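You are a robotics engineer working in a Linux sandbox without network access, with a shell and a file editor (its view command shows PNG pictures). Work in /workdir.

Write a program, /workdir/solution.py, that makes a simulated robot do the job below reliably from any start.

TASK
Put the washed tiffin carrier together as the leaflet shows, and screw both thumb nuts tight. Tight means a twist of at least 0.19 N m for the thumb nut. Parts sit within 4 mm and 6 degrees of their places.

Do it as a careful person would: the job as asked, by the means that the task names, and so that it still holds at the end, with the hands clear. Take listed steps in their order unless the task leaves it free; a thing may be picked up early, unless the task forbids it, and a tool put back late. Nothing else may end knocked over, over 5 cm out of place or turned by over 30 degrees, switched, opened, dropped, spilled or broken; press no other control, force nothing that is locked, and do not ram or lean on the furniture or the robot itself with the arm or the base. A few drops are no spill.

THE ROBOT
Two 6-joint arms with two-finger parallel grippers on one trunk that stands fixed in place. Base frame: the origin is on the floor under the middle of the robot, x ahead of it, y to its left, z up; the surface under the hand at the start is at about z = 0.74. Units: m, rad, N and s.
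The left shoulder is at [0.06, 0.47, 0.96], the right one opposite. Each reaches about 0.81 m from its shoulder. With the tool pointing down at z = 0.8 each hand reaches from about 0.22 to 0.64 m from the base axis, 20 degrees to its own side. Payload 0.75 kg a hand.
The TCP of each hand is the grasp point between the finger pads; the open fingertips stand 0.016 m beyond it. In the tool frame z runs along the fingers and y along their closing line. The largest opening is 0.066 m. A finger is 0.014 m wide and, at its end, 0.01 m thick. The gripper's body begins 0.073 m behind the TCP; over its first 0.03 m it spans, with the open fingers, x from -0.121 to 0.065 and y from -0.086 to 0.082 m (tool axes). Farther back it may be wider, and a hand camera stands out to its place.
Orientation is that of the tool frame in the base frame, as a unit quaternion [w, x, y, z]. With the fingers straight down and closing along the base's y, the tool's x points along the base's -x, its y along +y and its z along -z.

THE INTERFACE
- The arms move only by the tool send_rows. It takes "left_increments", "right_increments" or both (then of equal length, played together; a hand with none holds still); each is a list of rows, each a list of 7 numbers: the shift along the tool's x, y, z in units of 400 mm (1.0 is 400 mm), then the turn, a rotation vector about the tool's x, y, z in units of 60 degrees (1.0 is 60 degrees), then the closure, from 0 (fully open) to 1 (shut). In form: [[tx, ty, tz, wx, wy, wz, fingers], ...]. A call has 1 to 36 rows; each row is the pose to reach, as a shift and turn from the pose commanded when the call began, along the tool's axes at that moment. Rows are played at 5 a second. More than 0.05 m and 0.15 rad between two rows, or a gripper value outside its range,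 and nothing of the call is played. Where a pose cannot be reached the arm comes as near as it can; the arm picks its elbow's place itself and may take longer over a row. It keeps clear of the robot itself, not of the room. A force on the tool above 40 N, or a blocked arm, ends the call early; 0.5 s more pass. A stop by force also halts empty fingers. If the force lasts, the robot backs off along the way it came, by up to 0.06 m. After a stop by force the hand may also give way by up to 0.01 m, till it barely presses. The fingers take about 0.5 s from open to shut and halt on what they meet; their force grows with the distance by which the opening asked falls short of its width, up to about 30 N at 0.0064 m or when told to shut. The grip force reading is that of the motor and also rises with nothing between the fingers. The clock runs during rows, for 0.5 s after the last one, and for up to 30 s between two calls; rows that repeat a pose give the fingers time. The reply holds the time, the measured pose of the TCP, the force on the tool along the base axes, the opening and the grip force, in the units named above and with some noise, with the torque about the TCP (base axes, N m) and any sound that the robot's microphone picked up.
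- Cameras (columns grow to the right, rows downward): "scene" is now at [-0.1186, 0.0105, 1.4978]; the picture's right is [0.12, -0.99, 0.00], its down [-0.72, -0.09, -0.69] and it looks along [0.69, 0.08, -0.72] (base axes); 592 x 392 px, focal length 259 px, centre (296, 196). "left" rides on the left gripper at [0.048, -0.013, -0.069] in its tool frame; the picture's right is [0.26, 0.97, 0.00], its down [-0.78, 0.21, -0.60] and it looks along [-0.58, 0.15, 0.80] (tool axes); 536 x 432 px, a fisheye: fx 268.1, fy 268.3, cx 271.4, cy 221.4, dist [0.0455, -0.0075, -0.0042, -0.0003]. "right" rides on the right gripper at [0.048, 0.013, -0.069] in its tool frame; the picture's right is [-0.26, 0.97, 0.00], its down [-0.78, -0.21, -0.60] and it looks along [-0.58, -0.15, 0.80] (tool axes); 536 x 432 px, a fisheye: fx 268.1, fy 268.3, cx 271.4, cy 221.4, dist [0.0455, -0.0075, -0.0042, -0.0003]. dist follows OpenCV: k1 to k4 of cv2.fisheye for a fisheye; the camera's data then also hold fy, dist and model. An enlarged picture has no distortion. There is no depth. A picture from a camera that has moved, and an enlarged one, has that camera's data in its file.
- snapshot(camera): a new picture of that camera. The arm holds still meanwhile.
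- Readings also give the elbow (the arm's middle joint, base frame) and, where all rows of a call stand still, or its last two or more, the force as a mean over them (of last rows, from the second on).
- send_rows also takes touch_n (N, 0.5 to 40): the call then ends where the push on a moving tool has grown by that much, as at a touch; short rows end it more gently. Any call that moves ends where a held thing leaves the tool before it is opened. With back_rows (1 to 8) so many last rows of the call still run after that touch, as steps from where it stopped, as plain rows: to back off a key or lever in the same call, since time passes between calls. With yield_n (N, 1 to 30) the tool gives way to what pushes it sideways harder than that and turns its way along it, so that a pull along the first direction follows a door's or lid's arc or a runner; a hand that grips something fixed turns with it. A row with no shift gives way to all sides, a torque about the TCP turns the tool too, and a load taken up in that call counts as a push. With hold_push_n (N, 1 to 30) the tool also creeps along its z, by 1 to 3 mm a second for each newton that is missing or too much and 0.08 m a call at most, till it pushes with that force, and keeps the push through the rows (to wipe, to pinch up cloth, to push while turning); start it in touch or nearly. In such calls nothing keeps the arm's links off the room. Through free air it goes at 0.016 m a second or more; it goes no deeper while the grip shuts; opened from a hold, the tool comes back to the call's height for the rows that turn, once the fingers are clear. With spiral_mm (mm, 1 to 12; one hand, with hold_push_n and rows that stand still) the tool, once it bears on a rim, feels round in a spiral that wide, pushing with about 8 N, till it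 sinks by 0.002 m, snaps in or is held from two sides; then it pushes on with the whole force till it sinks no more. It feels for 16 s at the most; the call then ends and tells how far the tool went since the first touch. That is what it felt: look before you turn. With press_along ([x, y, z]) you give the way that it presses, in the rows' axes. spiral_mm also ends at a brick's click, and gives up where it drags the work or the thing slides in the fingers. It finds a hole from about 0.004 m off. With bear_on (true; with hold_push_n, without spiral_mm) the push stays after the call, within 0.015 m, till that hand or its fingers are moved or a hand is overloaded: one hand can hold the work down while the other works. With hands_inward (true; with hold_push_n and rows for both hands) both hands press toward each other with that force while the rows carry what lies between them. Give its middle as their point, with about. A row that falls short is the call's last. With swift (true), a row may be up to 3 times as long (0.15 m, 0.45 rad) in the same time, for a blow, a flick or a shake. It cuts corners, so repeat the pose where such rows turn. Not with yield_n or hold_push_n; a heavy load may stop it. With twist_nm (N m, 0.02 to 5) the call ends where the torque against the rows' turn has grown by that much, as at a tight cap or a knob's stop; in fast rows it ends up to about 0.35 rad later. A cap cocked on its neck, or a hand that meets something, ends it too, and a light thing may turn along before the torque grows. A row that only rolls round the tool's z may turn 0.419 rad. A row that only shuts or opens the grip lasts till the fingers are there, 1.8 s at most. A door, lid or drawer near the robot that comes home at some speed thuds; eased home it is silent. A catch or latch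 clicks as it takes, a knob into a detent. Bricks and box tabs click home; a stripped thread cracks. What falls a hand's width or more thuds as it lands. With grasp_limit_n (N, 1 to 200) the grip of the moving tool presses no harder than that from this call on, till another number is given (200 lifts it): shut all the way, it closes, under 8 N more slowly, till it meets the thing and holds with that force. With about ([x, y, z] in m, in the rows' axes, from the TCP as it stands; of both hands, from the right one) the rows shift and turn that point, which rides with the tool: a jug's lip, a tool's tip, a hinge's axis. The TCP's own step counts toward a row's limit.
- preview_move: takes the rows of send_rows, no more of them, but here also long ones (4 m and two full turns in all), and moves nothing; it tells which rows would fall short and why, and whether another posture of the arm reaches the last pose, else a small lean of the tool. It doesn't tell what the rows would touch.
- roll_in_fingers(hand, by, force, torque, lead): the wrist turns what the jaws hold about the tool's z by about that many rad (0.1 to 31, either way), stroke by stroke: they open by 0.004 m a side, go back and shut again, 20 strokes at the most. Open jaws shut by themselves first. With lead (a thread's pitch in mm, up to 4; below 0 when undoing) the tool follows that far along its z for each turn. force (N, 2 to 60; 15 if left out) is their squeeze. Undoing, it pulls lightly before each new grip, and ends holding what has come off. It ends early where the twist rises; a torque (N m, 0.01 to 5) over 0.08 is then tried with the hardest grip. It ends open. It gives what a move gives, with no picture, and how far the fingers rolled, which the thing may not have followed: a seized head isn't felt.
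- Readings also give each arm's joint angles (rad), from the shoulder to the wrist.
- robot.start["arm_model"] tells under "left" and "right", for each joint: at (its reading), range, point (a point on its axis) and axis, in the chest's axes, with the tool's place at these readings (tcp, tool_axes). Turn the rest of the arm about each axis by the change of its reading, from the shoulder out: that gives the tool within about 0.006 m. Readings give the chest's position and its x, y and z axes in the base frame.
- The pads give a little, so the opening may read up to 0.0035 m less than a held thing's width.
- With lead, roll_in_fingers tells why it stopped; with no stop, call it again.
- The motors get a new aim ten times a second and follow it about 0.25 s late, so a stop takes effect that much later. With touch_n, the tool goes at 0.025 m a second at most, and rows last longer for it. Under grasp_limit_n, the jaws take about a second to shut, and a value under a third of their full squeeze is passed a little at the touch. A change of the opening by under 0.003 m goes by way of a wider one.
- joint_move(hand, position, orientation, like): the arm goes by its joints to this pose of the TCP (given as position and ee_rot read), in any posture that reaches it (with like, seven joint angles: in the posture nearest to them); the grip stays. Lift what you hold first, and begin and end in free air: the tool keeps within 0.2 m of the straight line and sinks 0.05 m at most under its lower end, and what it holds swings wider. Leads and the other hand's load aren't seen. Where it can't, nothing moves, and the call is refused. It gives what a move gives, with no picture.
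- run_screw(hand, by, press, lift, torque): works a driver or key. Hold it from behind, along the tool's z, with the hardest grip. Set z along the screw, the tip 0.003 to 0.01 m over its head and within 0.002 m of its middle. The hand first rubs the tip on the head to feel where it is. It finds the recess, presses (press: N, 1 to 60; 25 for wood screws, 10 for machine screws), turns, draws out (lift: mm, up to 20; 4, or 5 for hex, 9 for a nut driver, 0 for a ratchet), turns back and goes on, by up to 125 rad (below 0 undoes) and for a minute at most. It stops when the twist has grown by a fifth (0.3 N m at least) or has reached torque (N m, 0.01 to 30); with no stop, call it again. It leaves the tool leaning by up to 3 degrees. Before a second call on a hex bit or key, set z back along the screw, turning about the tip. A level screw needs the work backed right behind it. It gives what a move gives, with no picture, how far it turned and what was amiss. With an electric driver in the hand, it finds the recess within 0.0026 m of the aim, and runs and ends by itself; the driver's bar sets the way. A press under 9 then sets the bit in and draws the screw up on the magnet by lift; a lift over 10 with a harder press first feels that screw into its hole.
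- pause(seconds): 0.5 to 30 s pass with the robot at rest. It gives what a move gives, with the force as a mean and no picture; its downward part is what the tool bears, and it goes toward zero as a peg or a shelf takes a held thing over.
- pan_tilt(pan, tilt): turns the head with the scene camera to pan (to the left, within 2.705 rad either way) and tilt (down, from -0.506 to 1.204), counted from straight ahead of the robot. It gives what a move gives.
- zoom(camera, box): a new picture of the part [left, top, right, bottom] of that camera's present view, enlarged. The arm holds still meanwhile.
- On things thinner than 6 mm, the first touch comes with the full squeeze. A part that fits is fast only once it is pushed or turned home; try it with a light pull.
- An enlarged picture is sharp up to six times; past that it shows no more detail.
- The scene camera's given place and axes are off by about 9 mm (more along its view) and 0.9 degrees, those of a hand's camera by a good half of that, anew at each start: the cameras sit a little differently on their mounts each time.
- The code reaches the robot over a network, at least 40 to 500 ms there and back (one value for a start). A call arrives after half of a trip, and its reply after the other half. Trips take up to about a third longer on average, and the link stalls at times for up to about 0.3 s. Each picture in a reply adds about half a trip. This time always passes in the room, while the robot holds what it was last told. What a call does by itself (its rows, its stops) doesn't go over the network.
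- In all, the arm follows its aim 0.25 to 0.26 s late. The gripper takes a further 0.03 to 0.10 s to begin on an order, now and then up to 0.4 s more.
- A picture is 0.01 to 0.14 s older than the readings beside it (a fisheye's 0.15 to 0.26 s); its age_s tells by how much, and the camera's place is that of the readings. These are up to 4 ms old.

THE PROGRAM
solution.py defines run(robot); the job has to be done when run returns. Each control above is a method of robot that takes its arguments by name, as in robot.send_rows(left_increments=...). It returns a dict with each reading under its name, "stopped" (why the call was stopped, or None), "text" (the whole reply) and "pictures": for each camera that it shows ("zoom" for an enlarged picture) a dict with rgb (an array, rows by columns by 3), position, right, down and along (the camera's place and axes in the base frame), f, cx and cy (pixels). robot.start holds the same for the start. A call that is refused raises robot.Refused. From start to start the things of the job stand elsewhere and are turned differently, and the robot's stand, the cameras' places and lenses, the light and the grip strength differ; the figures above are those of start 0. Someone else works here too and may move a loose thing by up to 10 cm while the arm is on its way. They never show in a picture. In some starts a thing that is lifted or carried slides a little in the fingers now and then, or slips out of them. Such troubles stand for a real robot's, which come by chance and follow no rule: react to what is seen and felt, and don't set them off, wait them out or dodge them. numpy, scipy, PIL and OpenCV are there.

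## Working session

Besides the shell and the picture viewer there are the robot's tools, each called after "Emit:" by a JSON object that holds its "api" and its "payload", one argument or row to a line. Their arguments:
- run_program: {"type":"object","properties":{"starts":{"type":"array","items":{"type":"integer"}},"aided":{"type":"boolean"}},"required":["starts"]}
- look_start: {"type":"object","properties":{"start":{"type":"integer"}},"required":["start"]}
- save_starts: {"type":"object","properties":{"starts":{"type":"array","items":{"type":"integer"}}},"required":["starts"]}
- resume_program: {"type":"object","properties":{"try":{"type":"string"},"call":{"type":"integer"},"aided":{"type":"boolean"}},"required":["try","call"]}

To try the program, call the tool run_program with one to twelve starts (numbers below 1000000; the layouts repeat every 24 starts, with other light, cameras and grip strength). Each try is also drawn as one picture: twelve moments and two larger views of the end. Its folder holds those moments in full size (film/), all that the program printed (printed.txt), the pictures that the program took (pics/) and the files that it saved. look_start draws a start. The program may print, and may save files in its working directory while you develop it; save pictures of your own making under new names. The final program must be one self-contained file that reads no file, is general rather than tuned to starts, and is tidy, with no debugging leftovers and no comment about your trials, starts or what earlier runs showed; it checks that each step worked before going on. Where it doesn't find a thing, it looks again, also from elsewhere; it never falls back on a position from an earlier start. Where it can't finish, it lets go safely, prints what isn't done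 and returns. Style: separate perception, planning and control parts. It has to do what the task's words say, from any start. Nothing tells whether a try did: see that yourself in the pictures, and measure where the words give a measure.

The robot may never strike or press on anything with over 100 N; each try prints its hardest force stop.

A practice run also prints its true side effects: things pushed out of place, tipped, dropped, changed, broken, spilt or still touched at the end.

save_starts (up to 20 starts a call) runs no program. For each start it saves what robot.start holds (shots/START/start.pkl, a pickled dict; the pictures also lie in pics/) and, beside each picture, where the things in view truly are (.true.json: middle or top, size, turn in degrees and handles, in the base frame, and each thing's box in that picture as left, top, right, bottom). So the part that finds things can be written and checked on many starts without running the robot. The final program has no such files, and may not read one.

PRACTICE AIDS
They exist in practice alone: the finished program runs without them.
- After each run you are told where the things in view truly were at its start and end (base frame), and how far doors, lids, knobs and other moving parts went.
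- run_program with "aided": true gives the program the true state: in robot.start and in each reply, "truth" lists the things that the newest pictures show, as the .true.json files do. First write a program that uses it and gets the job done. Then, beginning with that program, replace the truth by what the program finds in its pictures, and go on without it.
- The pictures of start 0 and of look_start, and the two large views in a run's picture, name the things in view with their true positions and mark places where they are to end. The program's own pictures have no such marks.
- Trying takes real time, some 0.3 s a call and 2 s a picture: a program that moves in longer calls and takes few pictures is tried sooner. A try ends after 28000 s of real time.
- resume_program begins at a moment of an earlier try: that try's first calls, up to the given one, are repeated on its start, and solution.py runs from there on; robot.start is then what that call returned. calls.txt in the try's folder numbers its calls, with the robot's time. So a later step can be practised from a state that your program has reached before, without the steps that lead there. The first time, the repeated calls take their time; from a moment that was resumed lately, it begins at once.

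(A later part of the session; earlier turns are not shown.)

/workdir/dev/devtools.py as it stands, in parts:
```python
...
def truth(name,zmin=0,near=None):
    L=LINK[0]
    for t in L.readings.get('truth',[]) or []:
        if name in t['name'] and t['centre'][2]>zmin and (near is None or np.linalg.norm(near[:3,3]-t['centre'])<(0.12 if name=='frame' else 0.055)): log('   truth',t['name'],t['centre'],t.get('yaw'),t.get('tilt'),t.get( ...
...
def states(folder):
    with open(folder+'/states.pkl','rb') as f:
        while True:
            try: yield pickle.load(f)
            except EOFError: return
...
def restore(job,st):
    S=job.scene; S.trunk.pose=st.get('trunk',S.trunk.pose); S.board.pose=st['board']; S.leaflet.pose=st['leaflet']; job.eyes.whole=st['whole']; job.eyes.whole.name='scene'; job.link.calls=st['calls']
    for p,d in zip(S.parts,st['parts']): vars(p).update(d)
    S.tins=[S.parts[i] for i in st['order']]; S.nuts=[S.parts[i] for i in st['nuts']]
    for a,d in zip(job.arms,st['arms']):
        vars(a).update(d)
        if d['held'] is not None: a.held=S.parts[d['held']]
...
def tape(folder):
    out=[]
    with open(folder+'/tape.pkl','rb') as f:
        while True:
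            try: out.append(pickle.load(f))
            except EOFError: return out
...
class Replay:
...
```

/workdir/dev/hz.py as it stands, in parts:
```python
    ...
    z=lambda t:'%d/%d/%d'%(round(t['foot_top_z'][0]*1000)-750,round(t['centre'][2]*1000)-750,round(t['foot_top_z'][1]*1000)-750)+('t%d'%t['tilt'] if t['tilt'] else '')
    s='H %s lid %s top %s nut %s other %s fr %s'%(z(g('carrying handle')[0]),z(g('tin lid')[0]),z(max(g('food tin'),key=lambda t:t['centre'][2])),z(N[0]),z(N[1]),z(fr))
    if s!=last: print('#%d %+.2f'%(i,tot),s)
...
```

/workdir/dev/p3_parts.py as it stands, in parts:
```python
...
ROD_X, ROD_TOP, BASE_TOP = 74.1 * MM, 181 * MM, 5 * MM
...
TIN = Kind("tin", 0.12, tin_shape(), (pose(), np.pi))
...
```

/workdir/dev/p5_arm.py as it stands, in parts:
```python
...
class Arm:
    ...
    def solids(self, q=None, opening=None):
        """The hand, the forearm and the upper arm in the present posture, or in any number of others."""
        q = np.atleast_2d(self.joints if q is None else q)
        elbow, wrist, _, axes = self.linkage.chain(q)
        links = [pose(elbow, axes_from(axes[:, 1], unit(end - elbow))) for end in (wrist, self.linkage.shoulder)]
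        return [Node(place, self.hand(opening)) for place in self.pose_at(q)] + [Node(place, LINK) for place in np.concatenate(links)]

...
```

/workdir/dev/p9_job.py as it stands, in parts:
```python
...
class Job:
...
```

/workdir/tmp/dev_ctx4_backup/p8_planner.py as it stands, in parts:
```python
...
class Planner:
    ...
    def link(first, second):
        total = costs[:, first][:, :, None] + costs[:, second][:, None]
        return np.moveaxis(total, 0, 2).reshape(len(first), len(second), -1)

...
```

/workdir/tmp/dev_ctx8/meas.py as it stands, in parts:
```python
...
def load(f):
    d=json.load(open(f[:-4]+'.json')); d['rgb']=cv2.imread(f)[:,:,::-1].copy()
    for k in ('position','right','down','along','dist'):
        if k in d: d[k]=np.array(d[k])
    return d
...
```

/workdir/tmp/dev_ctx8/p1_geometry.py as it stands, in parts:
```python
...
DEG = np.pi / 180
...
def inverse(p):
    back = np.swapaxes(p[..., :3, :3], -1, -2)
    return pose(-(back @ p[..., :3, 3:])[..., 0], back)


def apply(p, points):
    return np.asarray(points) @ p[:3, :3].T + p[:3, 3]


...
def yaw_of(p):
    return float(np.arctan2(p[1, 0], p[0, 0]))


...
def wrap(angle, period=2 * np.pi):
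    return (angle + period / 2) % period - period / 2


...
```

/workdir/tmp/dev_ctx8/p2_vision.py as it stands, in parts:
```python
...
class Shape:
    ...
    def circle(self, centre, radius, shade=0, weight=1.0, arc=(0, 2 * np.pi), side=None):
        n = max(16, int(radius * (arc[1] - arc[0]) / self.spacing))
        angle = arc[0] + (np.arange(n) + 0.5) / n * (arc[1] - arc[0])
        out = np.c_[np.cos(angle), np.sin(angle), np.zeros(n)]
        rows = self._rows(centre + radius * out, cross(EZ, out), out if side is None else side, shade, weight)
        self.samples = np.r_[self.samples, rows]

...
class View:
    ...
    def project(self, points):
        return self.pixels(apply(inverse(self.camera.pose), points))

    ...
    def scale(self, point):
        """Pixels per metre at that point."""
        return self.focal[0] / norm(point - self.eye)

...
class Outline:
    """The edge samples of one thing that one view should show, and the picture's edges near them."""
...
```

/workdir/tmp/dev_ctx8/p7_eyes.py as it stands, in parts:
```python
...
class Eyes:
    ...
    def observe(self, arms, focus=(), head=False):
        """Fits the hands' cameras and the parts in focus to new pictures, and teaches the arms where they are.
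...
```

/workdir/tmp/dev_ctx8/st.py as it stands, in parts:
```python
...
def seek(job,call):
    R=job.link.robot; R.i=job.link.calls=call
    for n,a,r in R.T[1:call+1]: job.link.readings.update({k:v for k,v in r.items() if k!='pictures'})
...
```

```bash
cd /workdir/dev; cat st.py replay.py | cut -c1-220; cat p2_vision.py | sed -n 1,442p
```

```text
import os; os.environ['OMP_NUM_THREADS']=os.environ['OPENBLAS_NUM_THREADS']='1'
import sys,time,pickle; from p9_job import *; from dbg import fmt,overlay
np.set_printoptions(linewidth=200,suppress=True,precision=3)
def at(run,call):
    """The job as it stood at a checkpoint, on the tape."""
    os.makedirs('/workdir/tmp/st',exist_ok=True); os.chdir('/workdir/tmp/st'); R=DEV.Replay('/workdir/runs/'+run); job=Job(R); DEV.JOB[0]=None
    DEV.restore(job,pickle.load(open(f'/workdir/runs/{run}/state{call}.pkl','rb'))); seek(job,call); job.ready=True; return job
def seek(job,call):
    R=job.link.robot; R.i=job.link.calls=call
    for n,a,r in R.T[1:call+1]: job.link.readings.update({k:v for k,v in r.items() if k!='pictures'})
def why(job,part,place,lift=LIFT,top=6):
    S=job.scene; P=job.planner; g=grasps_for(part.kind); c=P._hold_costs((place@g.poses)[None],np.array([lift]))[:,0]+g.costs/2; ob=Obstacles(S,S.solids(part))
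    print(part.name,place[:3,3].round(3),'axis',place[:3,2].round(2),'reachable',np.isfinite(c).sum(1))
    for a,arm in enumerate(job.arms):
        ks=np.argsort(c[a])[:np.isfinite(c[a]).sum()]
        cr=np.array([P._crowding(arm,ob,Node(place,part.shape),place@g.poses[k],g.openings[k],lift,False) for k in ks])
        print(' ',arm.name,'clear',np.isfinite(cr).sum(),[(int(k),round(float(c[a,k]),2),round(float(x),2),round(tilt_of(place@g.poses[k]@pose(rotation=DOWN))/DEG)) for k,x in zip(ks,cr) if np.isfinite(x)][:top])
        rows=[]
        for k,x in zip(ks,cr):
            if np.isinf(x):
                sol=arm.solids(arm.joints_for(np.array([place@g.poses[k],backed_off(place@g.poses[k])])),g.openings[k])
                L=[(getattr(o,'name','furn'),round(min(clearance(n,o) for n in sol)*1000)) for o in S.solids(part)]; L=[l for l in L if l[1]<5]
                fl=round(min((apply(n.pose,n.shape.skin)[:,2]-S.level(apply(n.pose,n.shape.skin),0.002)).min() for n in sol)*1000)
                rows.append((-min([l[1] for l in L]+[fl]),int(k),round(tilt_of(place@g.poses[k]@pose(rotation=DOWN))/DEG),L,fl))
        for r in sorted(rows)[:3]: print('     ',r[1:])
"""replay.py RUN [solution]: runs a solution against a recorded tape in /workdir/tmp/replay"""
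import sys,os,shutil,runpy,time
os.environ['OMP_NUM_THREADS']=os.environ['OPENBLAS_NUM_THREADS']='1'; sys.path.insert(0,'/workdir/dev')
import devtools as D
folder='/workdir/runs/'+sys.argv[1]; d='/workdir/tmp/replay'; shutil.rmtree(d,ignore_errors=True); os.makedirs(d); os.chdir(d)
t=time.time()
try: runpy.run_path(sys.argv[2] if len(sys.argv)>2 else folder+'/solution.py')['run'](D.Replay(folder))
except D.End as e: print('END',e)
print('took %.0f s'%(time.time()-t))
from p1_geometry import *  #DEV
from functools import cached_property, lru_cache
from scipy.spatial import ConvexHull

# ======================================================================================
# Perception 1: edge models of rigid things, fitted to any number of pictures at once.
# ======================================================================================

CONTOUR = 2


class Shape:
    """The edges that a thing shows and the solids with which it hides things, in its own frame.

    An edge sample has a point, a tangent, a direction to one of its sides, a weight, and a
    shade: +1 if the picture gets brighter toward that side, -1 if darker, 0 if either may be,
    and CONTOUR for a dark thing's edge that shows only where the background lies on that side.
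    """

    def __init__(self, spacing=1.0 * MM, mesh=7 * MM):
        self.spacing, self.mesh = spacing, mesh
        self.samples = np.zeros((0, 11))
        self.limbs, self.walls, self.discs, self.hulls = [], [], [], []
        self.facets = np.zeros((0, 3, 3))

    @staticmethod
    def _rows(points, tangents, sides, shade, weight):
        n = len(points)
        return np.c_[points, np.broadcast_to(tangents, (n, 3)), np.broadcast_to(sides, (n, 3)),
                     np.full(n, shade), np.full(n, weight)]

    def _line(self, a, b, side, shade, weight):
        a, b = np.asarray(a, float), np.asarray(b, float)
        n = max(2, int(norm(b - a) / self.spacing))
        return self._rows(a + np.outer((np.arange(n) + 0.5) / n, b - a), unit(b - a), side, shade, weight)

    def line(self, a, b, side=EZ, shade=0, weight=1.0):
        self.samples = np.r_[self.samples, self._line(a, b, side, shade, weight)]

    def path(self, corners, weight=1.0):
        for a, b in zip(corners, corners[1:]):
            self.line(a, b, weight=weight)

    def circle(self, centre, radius, shade=0, weight=1.0, arc=(0, 2 * np.pi), side=None):
        n = max(16, int(radius * (arc[1] - arc[0]) / self.spacing))
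        angle = arc[0] + (np.arange(n) + 0.5) / n * (arc[1] - arc[0])
        out = np.c_[np.cos(angle), np.sin(angle), np.zeros(n)]
        rows = self._rows(centre + radius * out, cross(EZ, out), out if side is None else side, shade, weight)
        self.samples = np.r_[self.samples, rows]

    def limb(self, a, b, radius, shade=0, weight=1.0):
        """The two outlines of a round bar, which depend on where it is seen from."""
        self.limbs.append((np.asarray(a, float), np.asarray(b, float), radius, shade, weight))

    def cylinder(self, centre, radius, low, high, lid=True):
        self.walls.append((np.asarray(centre, float), radius, low, high))
        self.discs += [(np.asarray(centre, float), radius, z) for z in ((low, high) if lid else (low,))]

    def hull(self, corners):
        hull = ConvexHull(corners)
        self.hulls.append(np.unique(hull.equations.round(7), axis=0))
        self.facets = np.r_[self.facets, hull.points[hull.simplices]]

    def box(self, low, high):
        self.hull([(x, y, z) for x in (low[0], high[0]) for y in (low[1], high[1]) for z in (low[2], high[2])])

    @cached_property
    def skin(self):
        """Points spread over the surfaces of the solids."""
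        points = []
        for facet in self.facets:
            n = int(np.ptp(facet, axis=0).max() / self.mesh) + 1
            u, v = np.mgrid[:n + 1, :n + 1].reshape(2, -1)
            points.append((np.c_[u, v, n - u - v][u + v <= n] / n) @ facet)
        steps = lambda low, high: np.linspace(low, high, int((high - low) / self.mesh) + 2)
        rings = [(centre, radius, z) for centre, radius, low, high in self.walls for z in steps(low, high)]
        rings += [(centre, r, z) for centre, radius, z in self.discs for r in steps(0, radius)[::2]]
        for centre, radius, z in rings:
            angle = np.linspace(0, 2 * np.pi, int(2 * np.pi * radius / self.mesh) + 4)
            points.append(np.c_[centre + radius * np.c_[np.cos(angle), np.sin(angle)], np.full(len(angle), z)])
        points = np.concatenate(points)
        return points[np.unique(np.round(points / (0.6 * self.mesh)), axis=0, return_index=True)[1]]

    @cached_property
    def corners(self):
        return np.unique(self.facets.reshape(-1, 3), axis=0)

    @cached_property
    def radius(self):
        return float(np.linalg.norm(self.skin, axis=1).max())

    def distance(self, points):
        """How far the nearest of the points stays outside the solids; never more than the true distance."""
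        gaps = [(points @ planes[:, :3].T + planes[:, 3]).max(1) for planes in self.hulls]
        gaps += [np.maximum(np.linalg.norm(points[:, :2] - centre, axis=1) - radius,
                            np.maximum(low - points[:, 2], points[:, 2] - high))
                 for centre, radius, low, high in self.walls]
        return float(np.min(gaps, initial=np.inf))

    def edges(self, eye):
        rows = [self.samples]
        for a, b, radius, shade, weight in self.limbs:
            axis = unit(b - a)
            toward = eye - a - axis * ((eye - a) @ axis)
            sine = min(radius / norm(toward), 0.99)
            for sign in (1, -1):
                out = unit(toward) * sine + sign * cross(axis, unit(toward)) * np.sqrt(1 - sine ** 2)
                rows.append(self._line(a + radius * out, b + radius * out, out, shade, weight))
        return np.concatenate(rows)

    def hides(self, eye, points):
        """Which of the points lie behind a solid as seen from the eye."""
        ray = points - eye
        end = 1 - 0.8 * MM / np.linalg.norm(ray, axis=1)
        hidden = np.zeros(len(points), bool)
        with np.errstate(divide="ignore", invalid="ignore"):
            for centre, radius, low, high in self.walls:
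                start = eye[:2] - centre
                a, b = (ray[:, :2] ** 2).sum(1), ray[:, :2] @ start
                root = np.sqrt(b * b - a * (start @ start - radius ** 2))
                for t in ((-b - root) / a, (-b + root) / a):
                    z = eye[2] + t * ray[:, 2]
                    hidden |= (t > 0) & (t < end) & (z > low) & (z < high)
            for centre, radius, z in self.discs:
                t = (z - eye[2]) / ray[:, 2]
                spot = eye[:2] - centre + t[:, None] * ray[:, :2]
                hidden |= (t > 0) & (t < end) & ((spot ** 2).sum(1) < radius ** 2)
            for planes in self.hulls:
                slope = ray @ planes[:, :3].T
                t = -(planes[:, :3] @ eye + planes[:, 3]) / slope
                enter = np.where(slope < 0, t, 0).max(1).clip(0)
                leave = np.where(slope >= 0, t, 1).min(1)
                hidden |= enter < np.minimum(leave, end)
        return hidden


class Node:
    """Something with a pose to be estimated: a camera, or a thing with a shape."""

    def __init__(self, place, shape=None):
        self.pose, self.shape = place, shape


class Rider:
    """A shape that moves with a node."""

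    def __init__(self, carrier, offset, shape):
        self.carrier, self.offset, self.shape = carrier, offset, shape

    @property
    def pose(self):
        return self.carrier.pose @ self.offset


def hidden_by(screens, eye, points):
    """Which of the points lie behind any of the screens as seen from the eye."""
    hidden = np.zeros(len(points), bool)
    for screen in screens if len(points) else ():
        back = inverse(screen.pose)
        hidden |= screen.shape.hides(apply(back, eye), apply(back, points))
    return hidden


class View:
    """One picture with its lens, and the node that stands for its camera. A whole picture bears its camera's name."""

    def __init__(self, picture, camera=None, name=None):
        self.rgb, self.name = np.asarray(picture["rgb"]), name
        self.given = pose(picture["position"], orthonormal(np.c_[picture["right"], picture["down"], picture["along"]]))
        self.camera = camera or Node(self.given)
        self.focal = np.array([picture["f"], picture.get("fy", picture["f"])])
        self.centre = np.array([picture["cx"], picture["cy"]]) - 0.5
        self.fisheye = np.asarray(picture["dist"], float) if picture.get("model") == "fisheye" else None
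        self.size = np.array(self.rgb.shape[1::-1])
        self.image = cv2.GaussianBlur(self.rgb.astype(np.float32), (0, 0), 0.7)
        self.screens = []       # what hides things in this picture alone
        self._maps = {}

    @property
    def eye(self):
        return self.camera.pose[:3, 3]

    def pixels(self, local):
        """Picture places of points that are given in the camera's frame."""
        if self.fisheye is None:
            return self.centre + self.focal * local[..., :2] / np.maximum(local[..., 2:], 1e-4)
        radius = np.linalg.norm(local[..., :2], axis=-1, keepdims=True) + 1e-9
        angle = np.minimum(np.arctan2(radius, local[..., 2:]), 1.4)
        bent = angle * np.polyval(np.r_[self.fisheye[::-1], 1], angle ** 2)
        return self.centre + self.focal * local[..., :2] * bent / radius

    def project(self, points):
        return self.pixels(apply(inverse(self.camera.pose), points))

    def rays(self, pixels):
        flat = (np.asarray(pixels, float) - self.centre) / self.focal
        if self.fisheye is not None:
            bent = np.linalg.norm(flat, axis=-1, keepdims=True) + 1e-9
            angle = bent
            for _ in range(6):
                angle = bent / np.polyval(np.r_[self.fisheye[::-1], 1], angle ** 2)
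            flat = flat / bent * np.tan(np.minimum(angle, 1.5))
        return unit(np.concatenate([flat, np.ones(flat.shape[:-1] + (1,))], -1)) @ self.camera.pose[:3, :3].T

    def on_level(self, pixels, height):
        rays = self.rays(pixels)
        return self.eye + rays * ((height - self.eye[2]) / np.minimum(rays[..., 2:], -1e-3))

    def contains(self, pixels, margin=3):
        inside = ((pixels > margin) & (pixels < self.size - 1 - margin)).all(-1)
        if self.fisheye is not None:
            inside &= np.linalg.norm((pixels - self.centre) / self.focal, axis=-1) < 1.08
        return inside

    def scale(self, point):
        """Pixels per metre at that point."""
        return self.focal[0] / norm(point - self.eye)

    def colours(self, pixels):
        grid = np.asarray(pixels, np.float32)
        flat = grid.reshape(-1, grid.shape[-2], 2)
        found = cv2.remap(self.image, flat, None, cv2.INTER_LINEAR, borderMode=cv2.BORDER_REPLICATE)
        return found.reshape(grid.shape[:-1] + (3,))

    def edge_maps(self, slack):
        """How well each pixel bears out an edge within slack pixels: [shade known, direction, row, column]."""
        slack = int(round(slack))
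        if slack not in self._maps:
            smooth = cv2.GaussianBlur(self.image, (0, 0), 0.7)
            gx, gy = (cv2.Sobel(smooth, cv2.CV_32F, *order) / 8 for order in ((1, 0), (0, 1)))
            xx, xy, yy = (gx * gx).sum(2), (gx * gy).sum(2), (gy * gy).sum(2)
            gx, gy, total = gx.sum(2), gy.sum(2), xx + yy + 1e-3
            strength = 255 * total / (total + EDGE_FLOOR ** 2)
            disc = cv2.getStructuringElement(cv2.MORPH_ELLIPSE, (2 * slack + 1,) * 2)
            widened = lambda m: cv2.GaussianBlur(cv2.dilate(m, disc), (0, 0), 0.5 + 0.5 * slack)
            maps = np.zeros((2, DIRECTIONS) + total.shape, np.uint8)
            for k in range(DIRECTIONS // 2):
                c, s = (np.float32(v) for v in heading(2 * np.pi * k / DIRECTIONS)[:2])
                along = (strength * ((c * c * xx + 2 * c * s * xy + s * s * yy) / total) ** 8).astype(np.uint8)
                rising = c * gx + s * gy > 0
                maps[0, k] = maps[0, k + DIRECTIONS // 2] = widened(along)
                maps[1, k], maps[1, k + DIRECTIONS // 2] = widened(along * rising), widened(along * ~rising)
            maps[:, :, [0, -1]] = maps[:, :, :, [0, -1]] = UNSEEN
            self._maps = {slack: maps}
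        return self._maps[slack]

    def window(self, pixels, margin):
        """The corners of the part of the picture that holds the pixels."""
        return np.clip([pixels.min(0) - margin, pixels.max(0) + margin], 0, self.size).astype(int)

    def busy(self, point, radius, slack):
        """Whether edges that run crosswise to each other show near the point."""
        (left, top), (right, bottom) = self.window(self.project(point[None]), radius * self.scale(point))
        strongest = self.edge_maps(slack)[0, :, top:bottom, left:right].max((1, 2), initial=0)
        return np.minimum(strongest, np.roll(strongest, DIRECTIONS // 4)).max() > 2 * UNSEEN

    def blank(self, thing, slack):
        """Takes what the thing covers out of the edge maps."""
        (left, top), (right, bottom) = self.window(self.project(apply(thing.pose, thing.shape.skin)), 12)
        if right - left < 2 or bottom - top < 2:
            return
        probes = np.mgrid[top:bottom:2, left:right:2][::-1].transpose(1, 2, 0)
        far = self.eye + 3 * self.rays(probes).reshape(-1, 3)
        covered = hidden_by([thing], self.eye, far).reshape(probes.shape[:2]).astype(np.uint8)
        covered = cv2.dilate(cv2.resize(covered, (right - left, bottom - top)), np.ones((2 * slack + 5,) * 2))
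        self.edge_maps(slack)[:, :, top:bottom, left:right][:, :, covered > 0] = UNSEEN


EDGE_FLOOR = 5.0        # colour change per pixel at which an edge counts by half
DIRECTIONS = 24
INDEPENDENT = 60        # samples of one outline beyond this many tell little that is new
UNSEEN = 50             # what a place counts in the edge maps, out of 255, where it cannot be seen


class Outline:
    """The edge samples of one thing that one view should show, and the picture's edges near them."""

    def __init__(self, view, thing, screens, gap=3.0, margin=3):
        self.view, self.thing = view, thing
        rows = thing.shape.edges(apply(inverse(thing.pose), view.eye))
        pixels = view.project(apply(thing.pose, rows[:, :3]))
        travelled = np.cumsum(np.r_[0, np.linalg.norm(np.diff(pixels, axis=0), axis=1).clip(0, gap)])
        rows = rows[view.contains(pixels, margin) & (np.diff(np.floor(travelled / gap + 1e-6), prepend=-1) > 0)]
        world = apply(thing.pose, rows[:, :3])
        hidden = hidden_by({thing, *screens, *(view.screens if margin > 0 else ())}, view.eye, world)
        contour = rows[:, 9] == CONTOUR
        if contour.any():
            eye = apply(inverse(thing.pose), view.eye)
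            hidden[contour] |= thing.shape.hides(eye, 2 * (rows[contour, :3] + 0.5 * MM * rows[contour, 6:9]) - eye)
        self.rows = rows[~hidden]
        self.weight = self.rows[:, 10]
        self.pixels, self.normals, self.shade = self.seen_at(inverse(view.camera.pose) @ thing.pose)

    def __len__(self):
        return len(self.rows)

    def seen_at(self, relative):
        """Pixels, edge normals and expected shading for one or many poses of the thing in the camera's frame."""
        turn = np.swapaxes(relative[..., :3, :3], -1, -2)
        points = self.rows[:, :3] @ turn + relative[..., None, :3, 3]
        pixels = self.view.pixels(points)
        along, aside = (self.view.pixels(points + 1e-4 * self.rows[:, k:k + 3] @ turn) - pixels for k in (3, 6))
        normals = unit(along[..., ::-1] * [1, -1])
        return pixels, normals, self.rows[:, 9] * np.sign((aside * normals).sum(-1))

    def _cells(self, pixels, normals, shade):
        """Where the samples are to be looked up in the flattened edge maps."""
        angle = np.arctan2(normals[..., 1], normals[..., 0]) + np.pi * (shade < 0)
        layer = np.round(angle / (2 * np.pi) * DIRECTIONS).astype(int) % DIRECTIONS + DIRECTIONS * (shade != 0)
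        u, v = np.moveaxis(np.round(pixels).astype(int), -1, 0)
        return (layer * self.view.size[1] + v) * self.view.size[0] + u

    def _agreement(self, cells, slack):
        share = self.weight / (255 * self.weight.sum() + 1e-9)
        return self.view.edge_maps(slack).take(cells, mode="clip") @ share.astype(np.float32)

    def scores(self, relatives, slack):
        """The share of the outline that the picture bears out, for each of the poses."""
        scores = []
        for chunk in np.array_split(relatives, 1 + len(relatives) * len(self) // 100000):
            pixels, normals, shade = self.seen_at(chunk)
            scores.append(self._agreement(self._cells(pixels.clip(0, self.view.size - 1), normals, shade), slack))
        return np.concatenate(scores)

    def slid(self, shifts, slack):
        """The same for shifts of the whole outline across the picture."""
        shifts = np.round(shifts).astype(int) @ (1, self.view.size[0])
        return self._agreement(self._cells(self.pixels, self.normals, self.shade) + shifts[:, None], slack)

    def search(self, reach):
        """Notes the edges that cross each sample's normal within reach pixels."""
        steps = np.arange(-np.ceil(reach) - 2, np.ceil(reach) + 2.1, 0.5)
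        across = self.pixels[:, None] + steps[:, None] * self.normals[:, None]
        aside = self.normals[:, None, ::-1] * [1, -1]
        profile = sum(self.view.colours(across + k * aside) for k in (-1.2, 0, 1.2)) / 3
        change = profile[:, 2:] - profile[:, :-2]
        slope = np.linalg.norm(change, axis=2)
        left, middle, right = slope[:, :-2], slope[:, 1:-1], slope[:, 2:]
        peak = (middle >= left) & (middle > right) & (change[:, 1:-1].sum(2) * self.shade[:, None] >= 0)
        self.offsets = steps[2:-2] + 0.25 * (left - right) / np.minimum(left - 2 * middle + right, -1e-6) * peak
        best = (middle * peak).max(1, keepdims=True)
        self.strength = peak * middle ** 2 / (middle ** 2 + EDGE_FLOOR ** 2 + 0.1 * best ** 2)

    def pulls(self, blur):
        """Per sample: the way to the likeliest edge in pixels, the belief in it, and its change with the point."""
        back = inverse(self.view.camera.pose)
        world = apply(self.thing.pose, self.rows[:, :3])
        local = apply(back, world)
        pixels = self.view.pixels(local)
        gap = self.offsets - ((pixels - self.pixels) * self.normals).sum(1)[:, None]
        likely = self.strength * np.exp(-0.5 * (gap / blur) ** 2)
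        total = likely.sum(1)
        gradient = np.stack([((self.view.pixels(local + 1e-5 * axis) - pixels) * self.normals).sum(1) / 1e-5
                             for axis in back[:3, :3].T], 1)
        return (likely * gap).sum(1) / (total + 1e-9), total / (total + 0.15), gradient, world

    def support(self, blur=1.2):
        """The share of the outline that has an edge of the picture right on it."""
        if not len(self):
            return 0.0
        self.search(3 * blur)
        return float(self.pulls(blur)[1] @ self.weight / self.weight.sum())


def spread(shift, turn):
    """The stiffness of a belief that a pose is right within these deviations (per axis or for all)."""
    return np.diag(1 / np.r_[np.broadcast_to(shift, 3), np.broadcast_to(turn, 3)] ** 2)


def adjust(views, things, beliefs, screens=(), reaches=(8, 4, 2), before=None):
    """Moves the nodes in beliefs, {node: stiffness}, till the things' edges lie on those of the pictures.

    The beliefs are about the present poses, or about those given in before, where a Rider ties
    a node to another one. Returns each node's covariance.
    """
    slots = {node: slice(6 * i, 6 * i + 6) for i, node in enumerate(beliefs)}
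    before = {node: (before or {}).get(node, node.pose) for node in beliefs}
    for reach in reaches:
        outlines = [Outline(view, thing, [*things, *screens]) for view in views for thing in things
                    if thing in slots or view.camera in slots]
        outlines = [outline for outline in outlines if len(outline)]
        for outline in outlines:
            outline.search(reach * 1.5)
        for blur in np.maximum(reach * np.array([0.6, 0.5, 0.4, 0.33, 0.33]), 0.8):
            normal, pull = np.zeros((6 * len(slots),) * 2), np.zeros(6 * len(slots))
            for node, slot in slots.items():
                expected, rows = before[node], np.eye(len(pull))[slot]
                if isinstance(expected, Rider):
                    rows[:, slots[expected.carrier]] = -lever(node.pose[:3, 3] - expected.carrier.pose[:3, 3])
                    expected = expected.pose
                normal += rows.T @ beliefs[node] @ rows
                pull += rows.T @ beliefs[node] @ difference(expected, node.pose)
            for outline in outlines:
                gap, belief, gradient, world = outline.pulls(blur)
                jacobian = np.zeros((len(gap), len(pull)))
                for node, sign in ((outline.thing, 1), (outline.view.camera, -1)):
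                    if node in slots:
                        jacobian[:, slots[node]] = sign * np.c_[gradient, cross(world - node.pose[:3, 3], gradient)]
                noise = blur ** 2 + (0.4 * MM) ** 2 * (gradient ** 2).sum(1)
                weight = outline.weight * belief
                weighted = jacobian.T * (weight / noise / (1 + weight.sum() / INDEPENDENT))
                normal += weighted @ jacobian
                pull += weighted @ gap
            step = np.linalg.solve(normal, pull)
            for node, slot in slots.items():
                node.pose = nudged(node.pose, step[slot])
    covariance = np.linalg.inv(normal)
    return {node: covariance[slot, slot] for node, slot in slots.items()}


def grid(*axes):
    """All steps that combine the given values along the six axes of a nudge."""
    return np.stack(np.meshgrid(*[np.atleast_1d(a).astype(float) for a in axes], indexing="ij"), -1).reshape(-1, 6)


def span(half, step):
    return np.arange(-int(half / step), int(half / step) + 1) * step


def best_step(views, things, node, steps, slack, screens=(), penalty=0.0):
    """Moves the node, a thing or a camera, by the step that fits the pictures best; returns that score."""
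    places = nudged(node.pose, steps)
    total, weight = np.zeros(len(steps)), 1e-9
    for view in views:
        for thing in things:
            outline = Outline(view, thing, [*things, *screens], gap=max(6.0, 2.5 * slack))
            if len(outline):
                relative = (inverse(view.camera.pose) @ places if thing is node else inverse(places) @ thing.pose)
                total += outline.scores(relative, slack) * outline.weight.sum()
                weight += outline.weight.sum()
    best = np.argmax(total / weight - penalty)
    node.pose = places[best]
    return float(total[best] / weight)


def likeliest_step(views, things, node, covariance, screens=()):
    """Moves the node to the best of many poses drawn from its belief, first coarsely and then finely."""
    start, root = node.pose, np.linalg.cholesky(covariance)
    draws = np.r_[np.zeros((1, 6)), np.random.default_rng(0).normal(size=(1200, 6))] @ root.T
    for width, slack in ((1.4, 6), (0.4, 3)):
        off = np.linalg.solve(root, (difference(node.pose, start) + width * draws).T)
        best_step(views, things, node, width * draws, slack, screens, penalty=0.002 * (off ** 2).sum(0))
```

```bash
cd /workdir/dev; cat > looks.py <<'EOF'
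import sys,re,pickle,numpy as np,devtools as D
def rows(run):
    T=[r.get('truth') for n,a,r in D.tape('/workdir/runs/'+run)]; part=None; out=[]
    for l in open(f'/workdir/runs/{run}/log.txt'):
        w=l.split()
        if w[2]=='=====': part=w[3]; out.append([])
        if w[2]=='look' and part in('tin','handle'):
            c=int(w[1][1:]); e=[float(x) for x in w[3:6]+w[7:10]]; tr=T[c]
            fr=[t for t in tr if t['name']=='carrier frame']
            ps=[t for t in tr if part in t['name'] and 'lid' not in t['name'] and fr and np.hypot(*np.subtract(t['centre'],fr[0]['centre'])[:2])<0.03]
            if not ps: continue
            p=max(ps,key=lambda t:t['centre'][2]); out[-1].append((part,c,e,(p['yaw']-fr[0]['yaw']+90)%180-90,float(w[w.index('mouth')+1]),p['tilt']))
    return [o for o in out if o]
if __name__=='__main__':
  for run in sys.argv[1:]:
    for o in rows(run):
        if len(o)>6: print(run,o[0][0],o[0][4],' '.join('%d:%.1f/%d'%(c,e[5],y) for p,c,e,y,m,t in o))
EOF
python looks.py 032_start75 032_start76 032_start84 032_start89 035_start76 038_start100 038_start104 038_start87 035_start48
```

```text
032_start75 tin 86.0 150:-1.2/-1 155:-0.3/-1 160:-0.5/-1 165:-0.6/-1 170:-0.4/-1 175:-0.6/-1 180:-0.6/-1 185:-0.5/-1 190:-0.5/-1
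032_start75 tin 86.0 231:-0.8/-1 236:-0.4/-1 241:-0.2/-1 246:-0.6/-1 251:-0.8/-1 256:-0.5/-1 261:-0.7/-1 266:-0.2/-1 271:-0.7/-1
032_start75 tin 86.0 312:-1.9/0 317:1.2/1 322:-0.3/0 327:-0.7/0 332:-0.3/0 337:-0.4/0 342:-0.3/0 349:0.7/1
032_start75 tin 36.0 364:-0.7/-1 369:-0.5/-1 374:-0.5/-1 379:-0.4/-1 384:-0.5/-1 389:-1.3/-2 394:-1.2/0 399:-0.6/0 404:-0.3/0 409:-0.2/0 416:-0.3/-1
032_start76 tin 36.0 174:3.5/4 179:-2.9/0 184:2.9/3 189:-2.6/0 194:-0.2/3 199:2.9/2 204:-3.8/-2 209:0.1/2 214:3.6/3 219:-0.5/-1 224:-0.4/-1 231:-0.3/-1
032_start84 tin 86.0 103:-0.3/0 108:1.5/0 113:-0.7/-2 118:0.3/-1 123:-0.8/-1 128:0.0/0 133:0.5/0 140:-0.7/0
032_start84 tin 36.0 155:2.9/3 160:1.7/1 165:1.4/-1 170:-3.1/-3 175:-0.1/0 180:0.5/1 187:0.1/0
032_start89 tin 86.0 131:-3.1/0 136:0.4/3 141:-0.1/3 146:2.5/2 151:-3.2/-1 156:2.4/2 161:-2.7/0 166:-0.0/2 171:2.0/2 176:-1.9/0 181:2.4/2
032_start89 tin 36.0 255:-2.5/0 260:2.3/2 265:-2.3/0 270:2.2/2 275:0.2/0 280:-0.1/0 287:0.2/0
035_start76 tin 86.0 132:-0.3/0 137:-2.0/0 142:0.0/2 147:-0.8/2 152:-0.2/2 157:2.2/2 162:-2.9/-1 167:2.9/2 172:-0.1/-1 177:-0.3/-1 182:0.2/0 189:-0.3/0
035_start76 tin 36.0 204:3.5/3 209:-2.0/0 214:-0.4/2 219:0.8/2 224:-0.7/2 229:1.9/1 234:-3.2/-1 239:2.6/2 244:-0.1/-1 249:0.3/0 256:-0.1/-1
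038_start100 tin 86.0 150:-0.2/0 155:-2.3/1 160:-0.1/3 165:-0.2/3 170:0.1/3 175:-1.5/2 180:3.4/4 185:-1.9/0 190:2.1/2 195:-2.1/0 200:2.0/2
038_start104 tin 86.0 127:-3.1/0 132:3.0/3 137:-2.2/0 142:2.4/2 147:-0.2/0 152:0.1/0 159:0.1/0
038_start104 handle 16.0 238:0.6/0 243:-0.1/0 248:0.4/-1 253:-1.0/-2 258:-0.2/-1 263:-0.0/-1 268:0.0/-1 273:0.6/0 278:-0.1/-2 283:-0.7/-2 288:0.3/-1 293:0.5/-1
038_start87 tin 86.0 174:-2.7/0 179:3.2/2 184:-0.4/-1 189:0.5/0 194:-1.1/-2 199:0.2/0 204:0.2/0 211:-0.1/0
035_start48 tin 136.0 72:-2.4/-3 77:-0.1/0 82:-1.6/0 87:0.6/2 92:-0.6/1 97:-0.9/2 102:1.1/2 107:0.9/1 112:-0.9/1 119:1.1/1
```

```bash
cd /workdir; grep -n -E "#(160|185) " runs/038_start100/log.txt | cut -c1-120; cat dev/mont.py; sed -n 1,110p dev/p3_parts.py
```

```text
249: 420.1 #160    picture 88
250: 420.1 #160    picture 89
251: 420.1 #160    picture 90
252: 420.1 #160    picture 91
253: 420.1 #160 obs left surprise   -0.2    0.9    0.1 |  0.24   0.15  -0.06 fit 0.69 of 366 [0.68 0.84]
254: 420.1 #160 obs right surprise    0.2    0.1   -0.1 |  0.02  -0.01   0.01 fit 0.80 of 1067 [0.68 0.84]
255: 420.1 #160 look    2.6    1.7   90.8 |  0.50  -0.81  -0.06 miss 2.5 mouth 86 [0.68 0.84]
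286: 475.0 #185    picture 108
287: 475.0 #185    picture 109
288: 475.0 #185    picture 110
289: 475.0 #185    picture 111
290: 475.0 #185 obs left surprise   -0.1   -0.1   -0.1 |  0.07  -0.04  -0.04 fit 0.75 of 439 [0.69 0.84]
291: 475.0 #185 obs right surprise    0.1    0.2    0.0 |  0.05  -0.02  -0.00 fit 0.80 of 1066 [0.69 0.84]
292: 475.0 #185 look    0.4    2.2   88.9 |  0.50  -0.12  -1.95 miss 4.4 mouth 86 [0.69 0.84]
import cv2,glob,numpy as np,sys
def mont(fs,out,cols=3,w=592,gamma=1.0):
    ims=[]
    for f in fs:
        im=cv2.imread(f) if isinstance(f,str) else f.copy()
        im=cv2.resize(im,(w,int(im.shape[0]*w/im.shape[1])),interpolation=cv2.INTER_AREA)
        if gamma!=1: im=(255*(im/255.)**gamma).astype('uint8')
        if isinstance(f,str): cv2.putText(im,f.split('/')[-1][:-4],(4,14),0,0.5,(0,255,255),1)
        ims.append(im)
    h=max(i.shape[0] for i in ims)
    ims=[np.pad(i,((0,h-i.shape[0]),(0,0),(0,0))) for i in ims]
    while len(ims)%cols: ims.append(ims[0]*0)
    cv2.imwrite(out,np.vstack([np.hstack(ims[i:i+cols]) for i in range(0,len(ims),cols)]))
if __name__=='__main__':
    mont(sys.argv[4:],sys.argv[1],int(sys.argv[2]),int(sys.argv[3]))
from p2_vision import *  #DEV

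# ======================================================================================
# Perception 2: the shapes of the carrier's parts, of the furniture and of the hands.
# A part's frame lies in the middle of its underside, with x through its two holes.
# ======================================================================================

ROD_X, ROD_TOP, BASE_TOP = 74.1 * MM, 181 * MM, 5 * MM
RIM_TOP, LUG_LOW, TIN_PITCH = 54.3 * MM, 40 * MM, 50 * MM
LID_TOP, KNOB_TOP = 9 * MM, 32 * MM
FOOT_TOP, BAR_Z = 3 * MM, 61.7 * MM
NUT_TOP, NUT_MIDDLE, NUT_RADIUS, NUT_GRIP = 17 * MM, 11.5 * MM, 12.7 * MM, 23 * MM
THREAD_START, THREAD_PITCH = 175 * MM, 1 * MM
BOARD_SIZE = np.array([0.36, 0.66, 0.01])
TABLE_TOP, TRUNK_FRONT, TRUNK_TOP = 0.74, 0.15, 0.89
LEAFLET_FACE = np.array([(-0.0965, 0.21, 0.009), (-0.0965, -0.21, 0.009), (0.056, -0.21, 0.265), (0.056, 0.21, 0.265)])
FINGER_TIP, WIDEST = 17 * MM, 66 * MM


def mm(*values):
    return np.array(values, float) * MM


def base_shape():
    shape = Shape()
    shape.circle(EZ * BASE_TOP, 63.9 * MM)
    shape.cylinder((0, 0), 63.4 * MM, 0, 4.7 * MM)
    return shape


def frame_shape():
    shape = base_shape()
    for k in (1, -1):
        rod = EX * k * ROD_X
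        shape.path([mm(k * 64, 11, 5), mm(k * 84, 11, 5), mm(k * 84, -11, 5), mm(k * 64, -11, 5)])
        shape.limb(rod + mm(0, 0, 8), rod + mm(0, 0, 164), 2.65 * MM)
        shape.limb(rod + mm(0, 0, 166), rod + mm(0, 0, 180), 3.0 * MM, weight=3)
        shape.circle(rod + EZ * ROD_TOP, 2.3 * MM, weight=2)
        shape.cylinder(rod[:2], 2.4 * MM, 0, ROD_TOP - 0.5 * MM)
        shape.box(mm(k * 64, -10.6, 0), mm(k * 83.6, 10.6, 4.6))
    return shape


def tin_shape():
    shape = Shape()
    shape.circle(EZ * RIM_TOP, 57.05 * MM, shade=-1)
    shape.circle(EZ * RIM_TOP, 60.85 * MM, shade=1, weight=0.5)
    shape.limb(mm(0, 0, 8), mm(0, 0, 40), 60.25 * MM)
    for z in (19.3, 25.3):
        for k in (1, -1):
            shape.circle(mm(0, 0, z - 1.3 * k), 60.25 * MM, shade=k, weight=0.5, side=EZ)
    shape.cylinder((0, 0), 58.8 * MM, 3 * MM, 53.5 * MM, lid=False)
    for k in (1, -1):
        lug = EX * k * ROD_X + mm(0, 0, 43.9)
        shape.circle(lug, 4.5 * MM, weight=3)
        shape.circle(lug, 9 * MM, weight=3, arc=np.arccos(k) + np.array([-2.4, 2.4]))
        shape.cylinder(lug[:2], 8.6 * MM, LUG_LOW + 2.5 * MM, 43.4 * MM)
    return shape


def lid_shape():
    shape = Shape()
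    shape.circle(EZ * LID_TOP, 61 * MM, shade=-1)
    for z in (18, 30.3):
        shape.circle(mm(0, 0, z), 11.85 * MM, shade=CONTOUR, weight=2)
    shape.limb(mm(0, 0, 18), mm(0, 0, 30), 11.85 * MM, shade=1, weight=2)
    shape.cylinder((0, 0), 11.4 * MM, LID_TOP, 30 * MM)
    shape.cylinder((0, 0), 60.5 * MM, 5.5 * MM, LID_TOP - 0.4 * MM)
    return shape


def handle_shape():
    shape = Shape()
    for k in (1, -1):
        shape.path([mm(k * 38, 13, 3), mm(k * 86, 13, 3), mm(k * 86, -13, 3), mm(k * 38, -13, 3)])
        shape.circle(EX * k * ROD_X + EZ * FOOT_TOP, 4.05 * MM, weight=2)
        shape.path([mm(k * 36.5, 13, 4), mm(k * 36.5, 13, 72), mm(k * 36.5, -13, 72), mm(k * 36.5, -13, 4)], weight=0.6)
        shape.path([mm(k * 34.2, 13, 4), mm(k * 34.2, 13, 72), mm(k * 34.2, -13, 72), mm(k * 34.2, -13, 4)], weight=0.6)
        shape.box(mm(k * 34.5, -12.7, 0), mm(k * 36.2, 12.7, 71.7))
        shape.box(mm(k * 36.2, -12.7, 0), mm(k * 85.7, 12.7, 2.7))
    shape.limb(mm(-33, 0, 0) + EZ * BAR_Z, mm(33, 0, 0) + EZ * BAR_Z, 7.7 * MM, shade=1, weight=2)
    shape.hull([mm(x, 7.3 * np.cos(a), 7.3 * np.sin(a)) + EZ * BAR_Z for x in (34, -34) for a in np.arange(12) * 30 * DEG])
    return shape


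def nut_shape():
    shape = Shape(spacing=0.6 * MM, mesh=4 * MM)
    for z in (5.5, 16.7):
        shape.circle(mm(0, 0, z), NUT_RADIUS, shade=CONTOUR)
    shape.limb(mm(0, 0, 6), mm(0, 0, 16), NUT_RADIUS + 0.2 * MM, shade=1)
    shape.circle(EZ * NUT_TOP, 3.3 * MM, shade=1, weight=3)
    shape.circle(mm(0, 0, 0), 3.3 * MM, shade=1)
    shape.circle(mm(0, 0, 0.2), 7.5 * MM, shade=CONTOUR)
    shape.limb(mm(0, 0, 0.5), mm(0, 0, 5), 7.5 * MM, shade=1)
    shape.cylinder((0, 0), 12.2 * MM, 5.8 * MM, 16.6 * MM)
    shape.cylinder((0, 0), 7.1 * MM, 0.4 * MM, 5.8 * MM)
    return shape


def board_shape():
    """The board's frame lies in the middle of its top."""
    shape = Shape(spacing=3 * MM, mesh=0.1)
    shape.path([BOARD_SIZE * (x, y, 0) / 2 for x, y in ((1, 1), (-1, 1), (-1, -1), (1, -1), (1, 1))])
    shape.box(BOARD_SIZE * (-0.49, -0.49, -1), BOARD_SIZE * (0.49, 0.49, -0.1))
    return shape


def leaflet_shape():
    shape = Shape(spacing=3 * MM, mesh=20 * MM)
    middle = LEAFLET_FACE.mean(0)
```

```bash
cd /workdir; python dev/mont.py tmp/m.png 2 800 runs/038_start100/ov/{108,109,110,111}_obs.jpg
```

```text
(no output)
```

View /workdir/tmp/m.png

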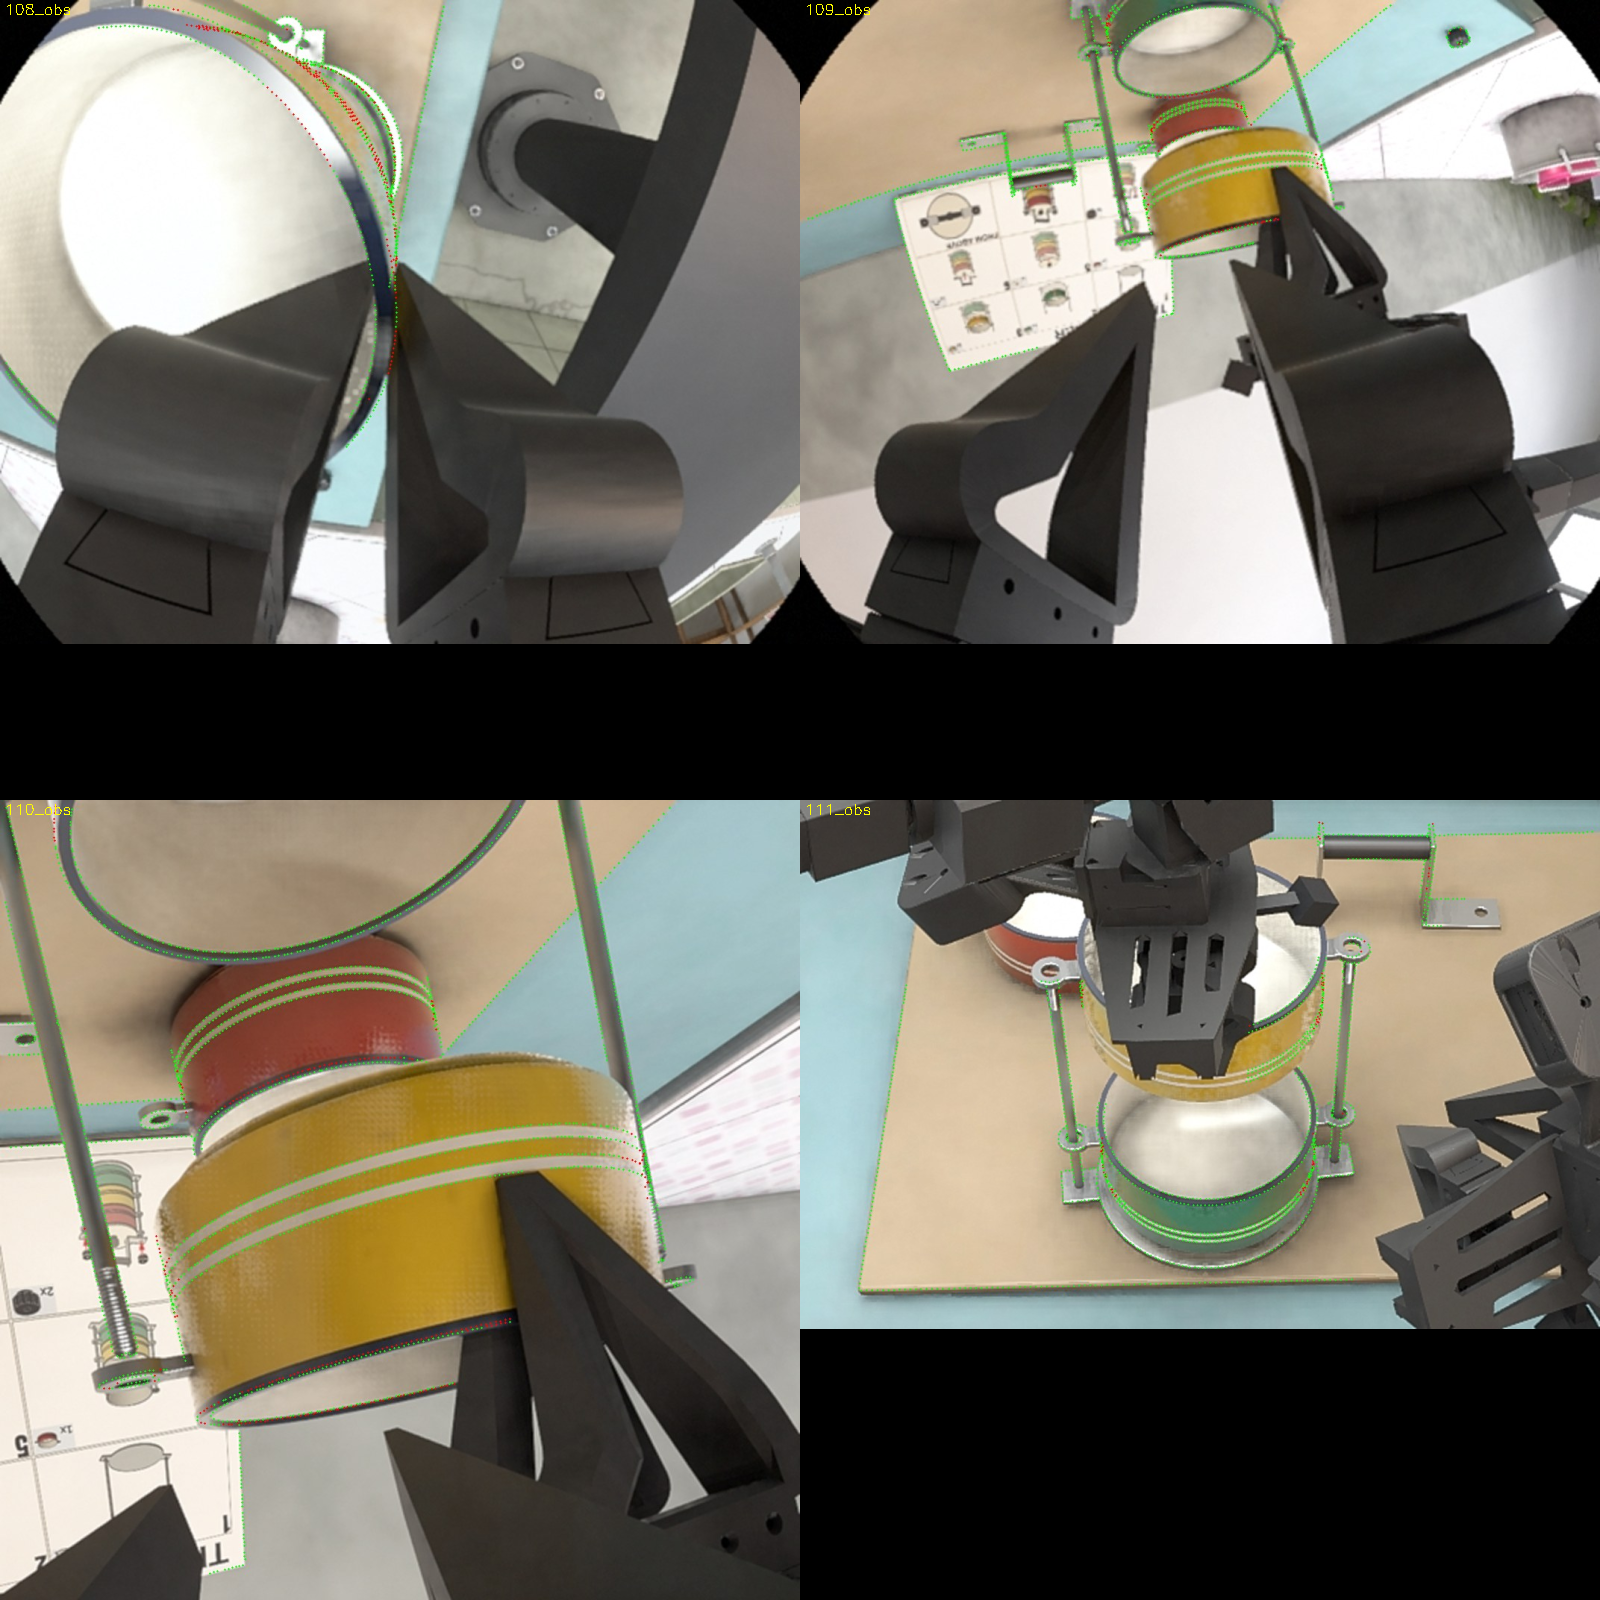

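```bash
cd /workdir/dev; cat > t_yaw.py <<'EOF'
"""Replays the observe steps of put_on for tins; prints the yaw error against the truth."""
import os; os.environ['OMP_NUM_THREADS']=os.environ['OPENBLAS_NUM_THREADS']='1'
import sys,time,pickle; from p9_job import *; from dbg import fmt,overlay
from st import seek
DEV.SHOW[0]=False; DEV.log=lambda *a:None
def cases(run,calls=None,kind=TIN):
    os.makedirs('/workdir/tmp/st',exist_ok=True); os.chdir('/workdir/tmp/st'); R=DEV.Replay('/workdir/runs/'+run); job=Job(R); DEV.JOB[0]=None
    first=sorted((int(f[5:-4]),f) for f in os.listdir('/workdir/runs/'+run) if f.startswith('state') and f[5].isdigit())[0][1]
    whole=pickle.load(open(f'/workdir/runs/{run}/{first}','rb'))['whole']
    for tag,call,info,st in DEV.states('/workdir/runs/'+run):
        if len(info['arms'])<2 or len(info['focus'])<2 or (calls and call+4 not in calls): continue
        part=job.scene.parts[info['focus'][0]]
        if part.kind is not kind or st['arms'][info['arms'][0]]['held'] is None: continue
        whole.camera.pose=st['whole']; st['whole']=whole; DEV.restore(job,st); seek(job,call)
        yield job,call+4,[job.arms[k] for k in info['arms']],[job.scene.parts[k] for k in info['focus']]
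def true_yaw(job,name='food tin'):
    tr=job.link.readings['truth']; fr=[t for t in tr if t['name']=='carrier frame'][0]
    p=max([t for t in tr if t['name']==name and np.hypot(*np.subtract(t['centre'],fr['centre'])[:2])<0.03],key=lambda t:t['centre'][2])
    return (p['yaw']-fr['yaw']+90)%180-90
if __name__=='__main__':
    V=[]; DEV.show=lambda v,*a:V.append(v); tiles=[]
    for job,call,arms,focus in cases(sys.argv[1],list(map(int,sys.argv[2:]))):
        V.clear(); job.eyes.observe(arms,focus,head=True); t=focus[0]
        print(call,'%.1f'%(wrap(yaw_of(inverse(focus[1].pose)@t.pose),np.pi)/DEG),true_yaw(job))
        row=[]
        for v in (V[0],V[2],V[3]):
            for k in (1,-1):
                p=apply(t.pose,(k*ROD_X,0,0.043)); c=v.project(p); h=0.016*v.scale(p); s=130/h
                M=np.array([[s,0,130-s*c[0]],[0,s,130-s*c[1]]]); im=cv2.warpAffine(np.clip(v.rgb,0,255).astype('uint8')[...,::-1].copy(),M,(260,260),flags=cv2.INTER_CUBIC)
                for q in Outline(v,t,job.scene.solids(),gap=1.5).pixels: cv2.circle(im,tuple(int(x) for x in (q-c)*s+130),1,(0,0,255),-1)
                row.append(im)
        tiles.append(np.hstack(row))
    cv2.imwrite('/workdir/tmp/m.png',np.vstack(tiles))
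EOF
python t_yaw.py 038_start100 155 160 185 190
```

```text
155 -2.3 1.0
160 -0.1 3.0
185 -2.0 0.0
190 2.1 2.0
```

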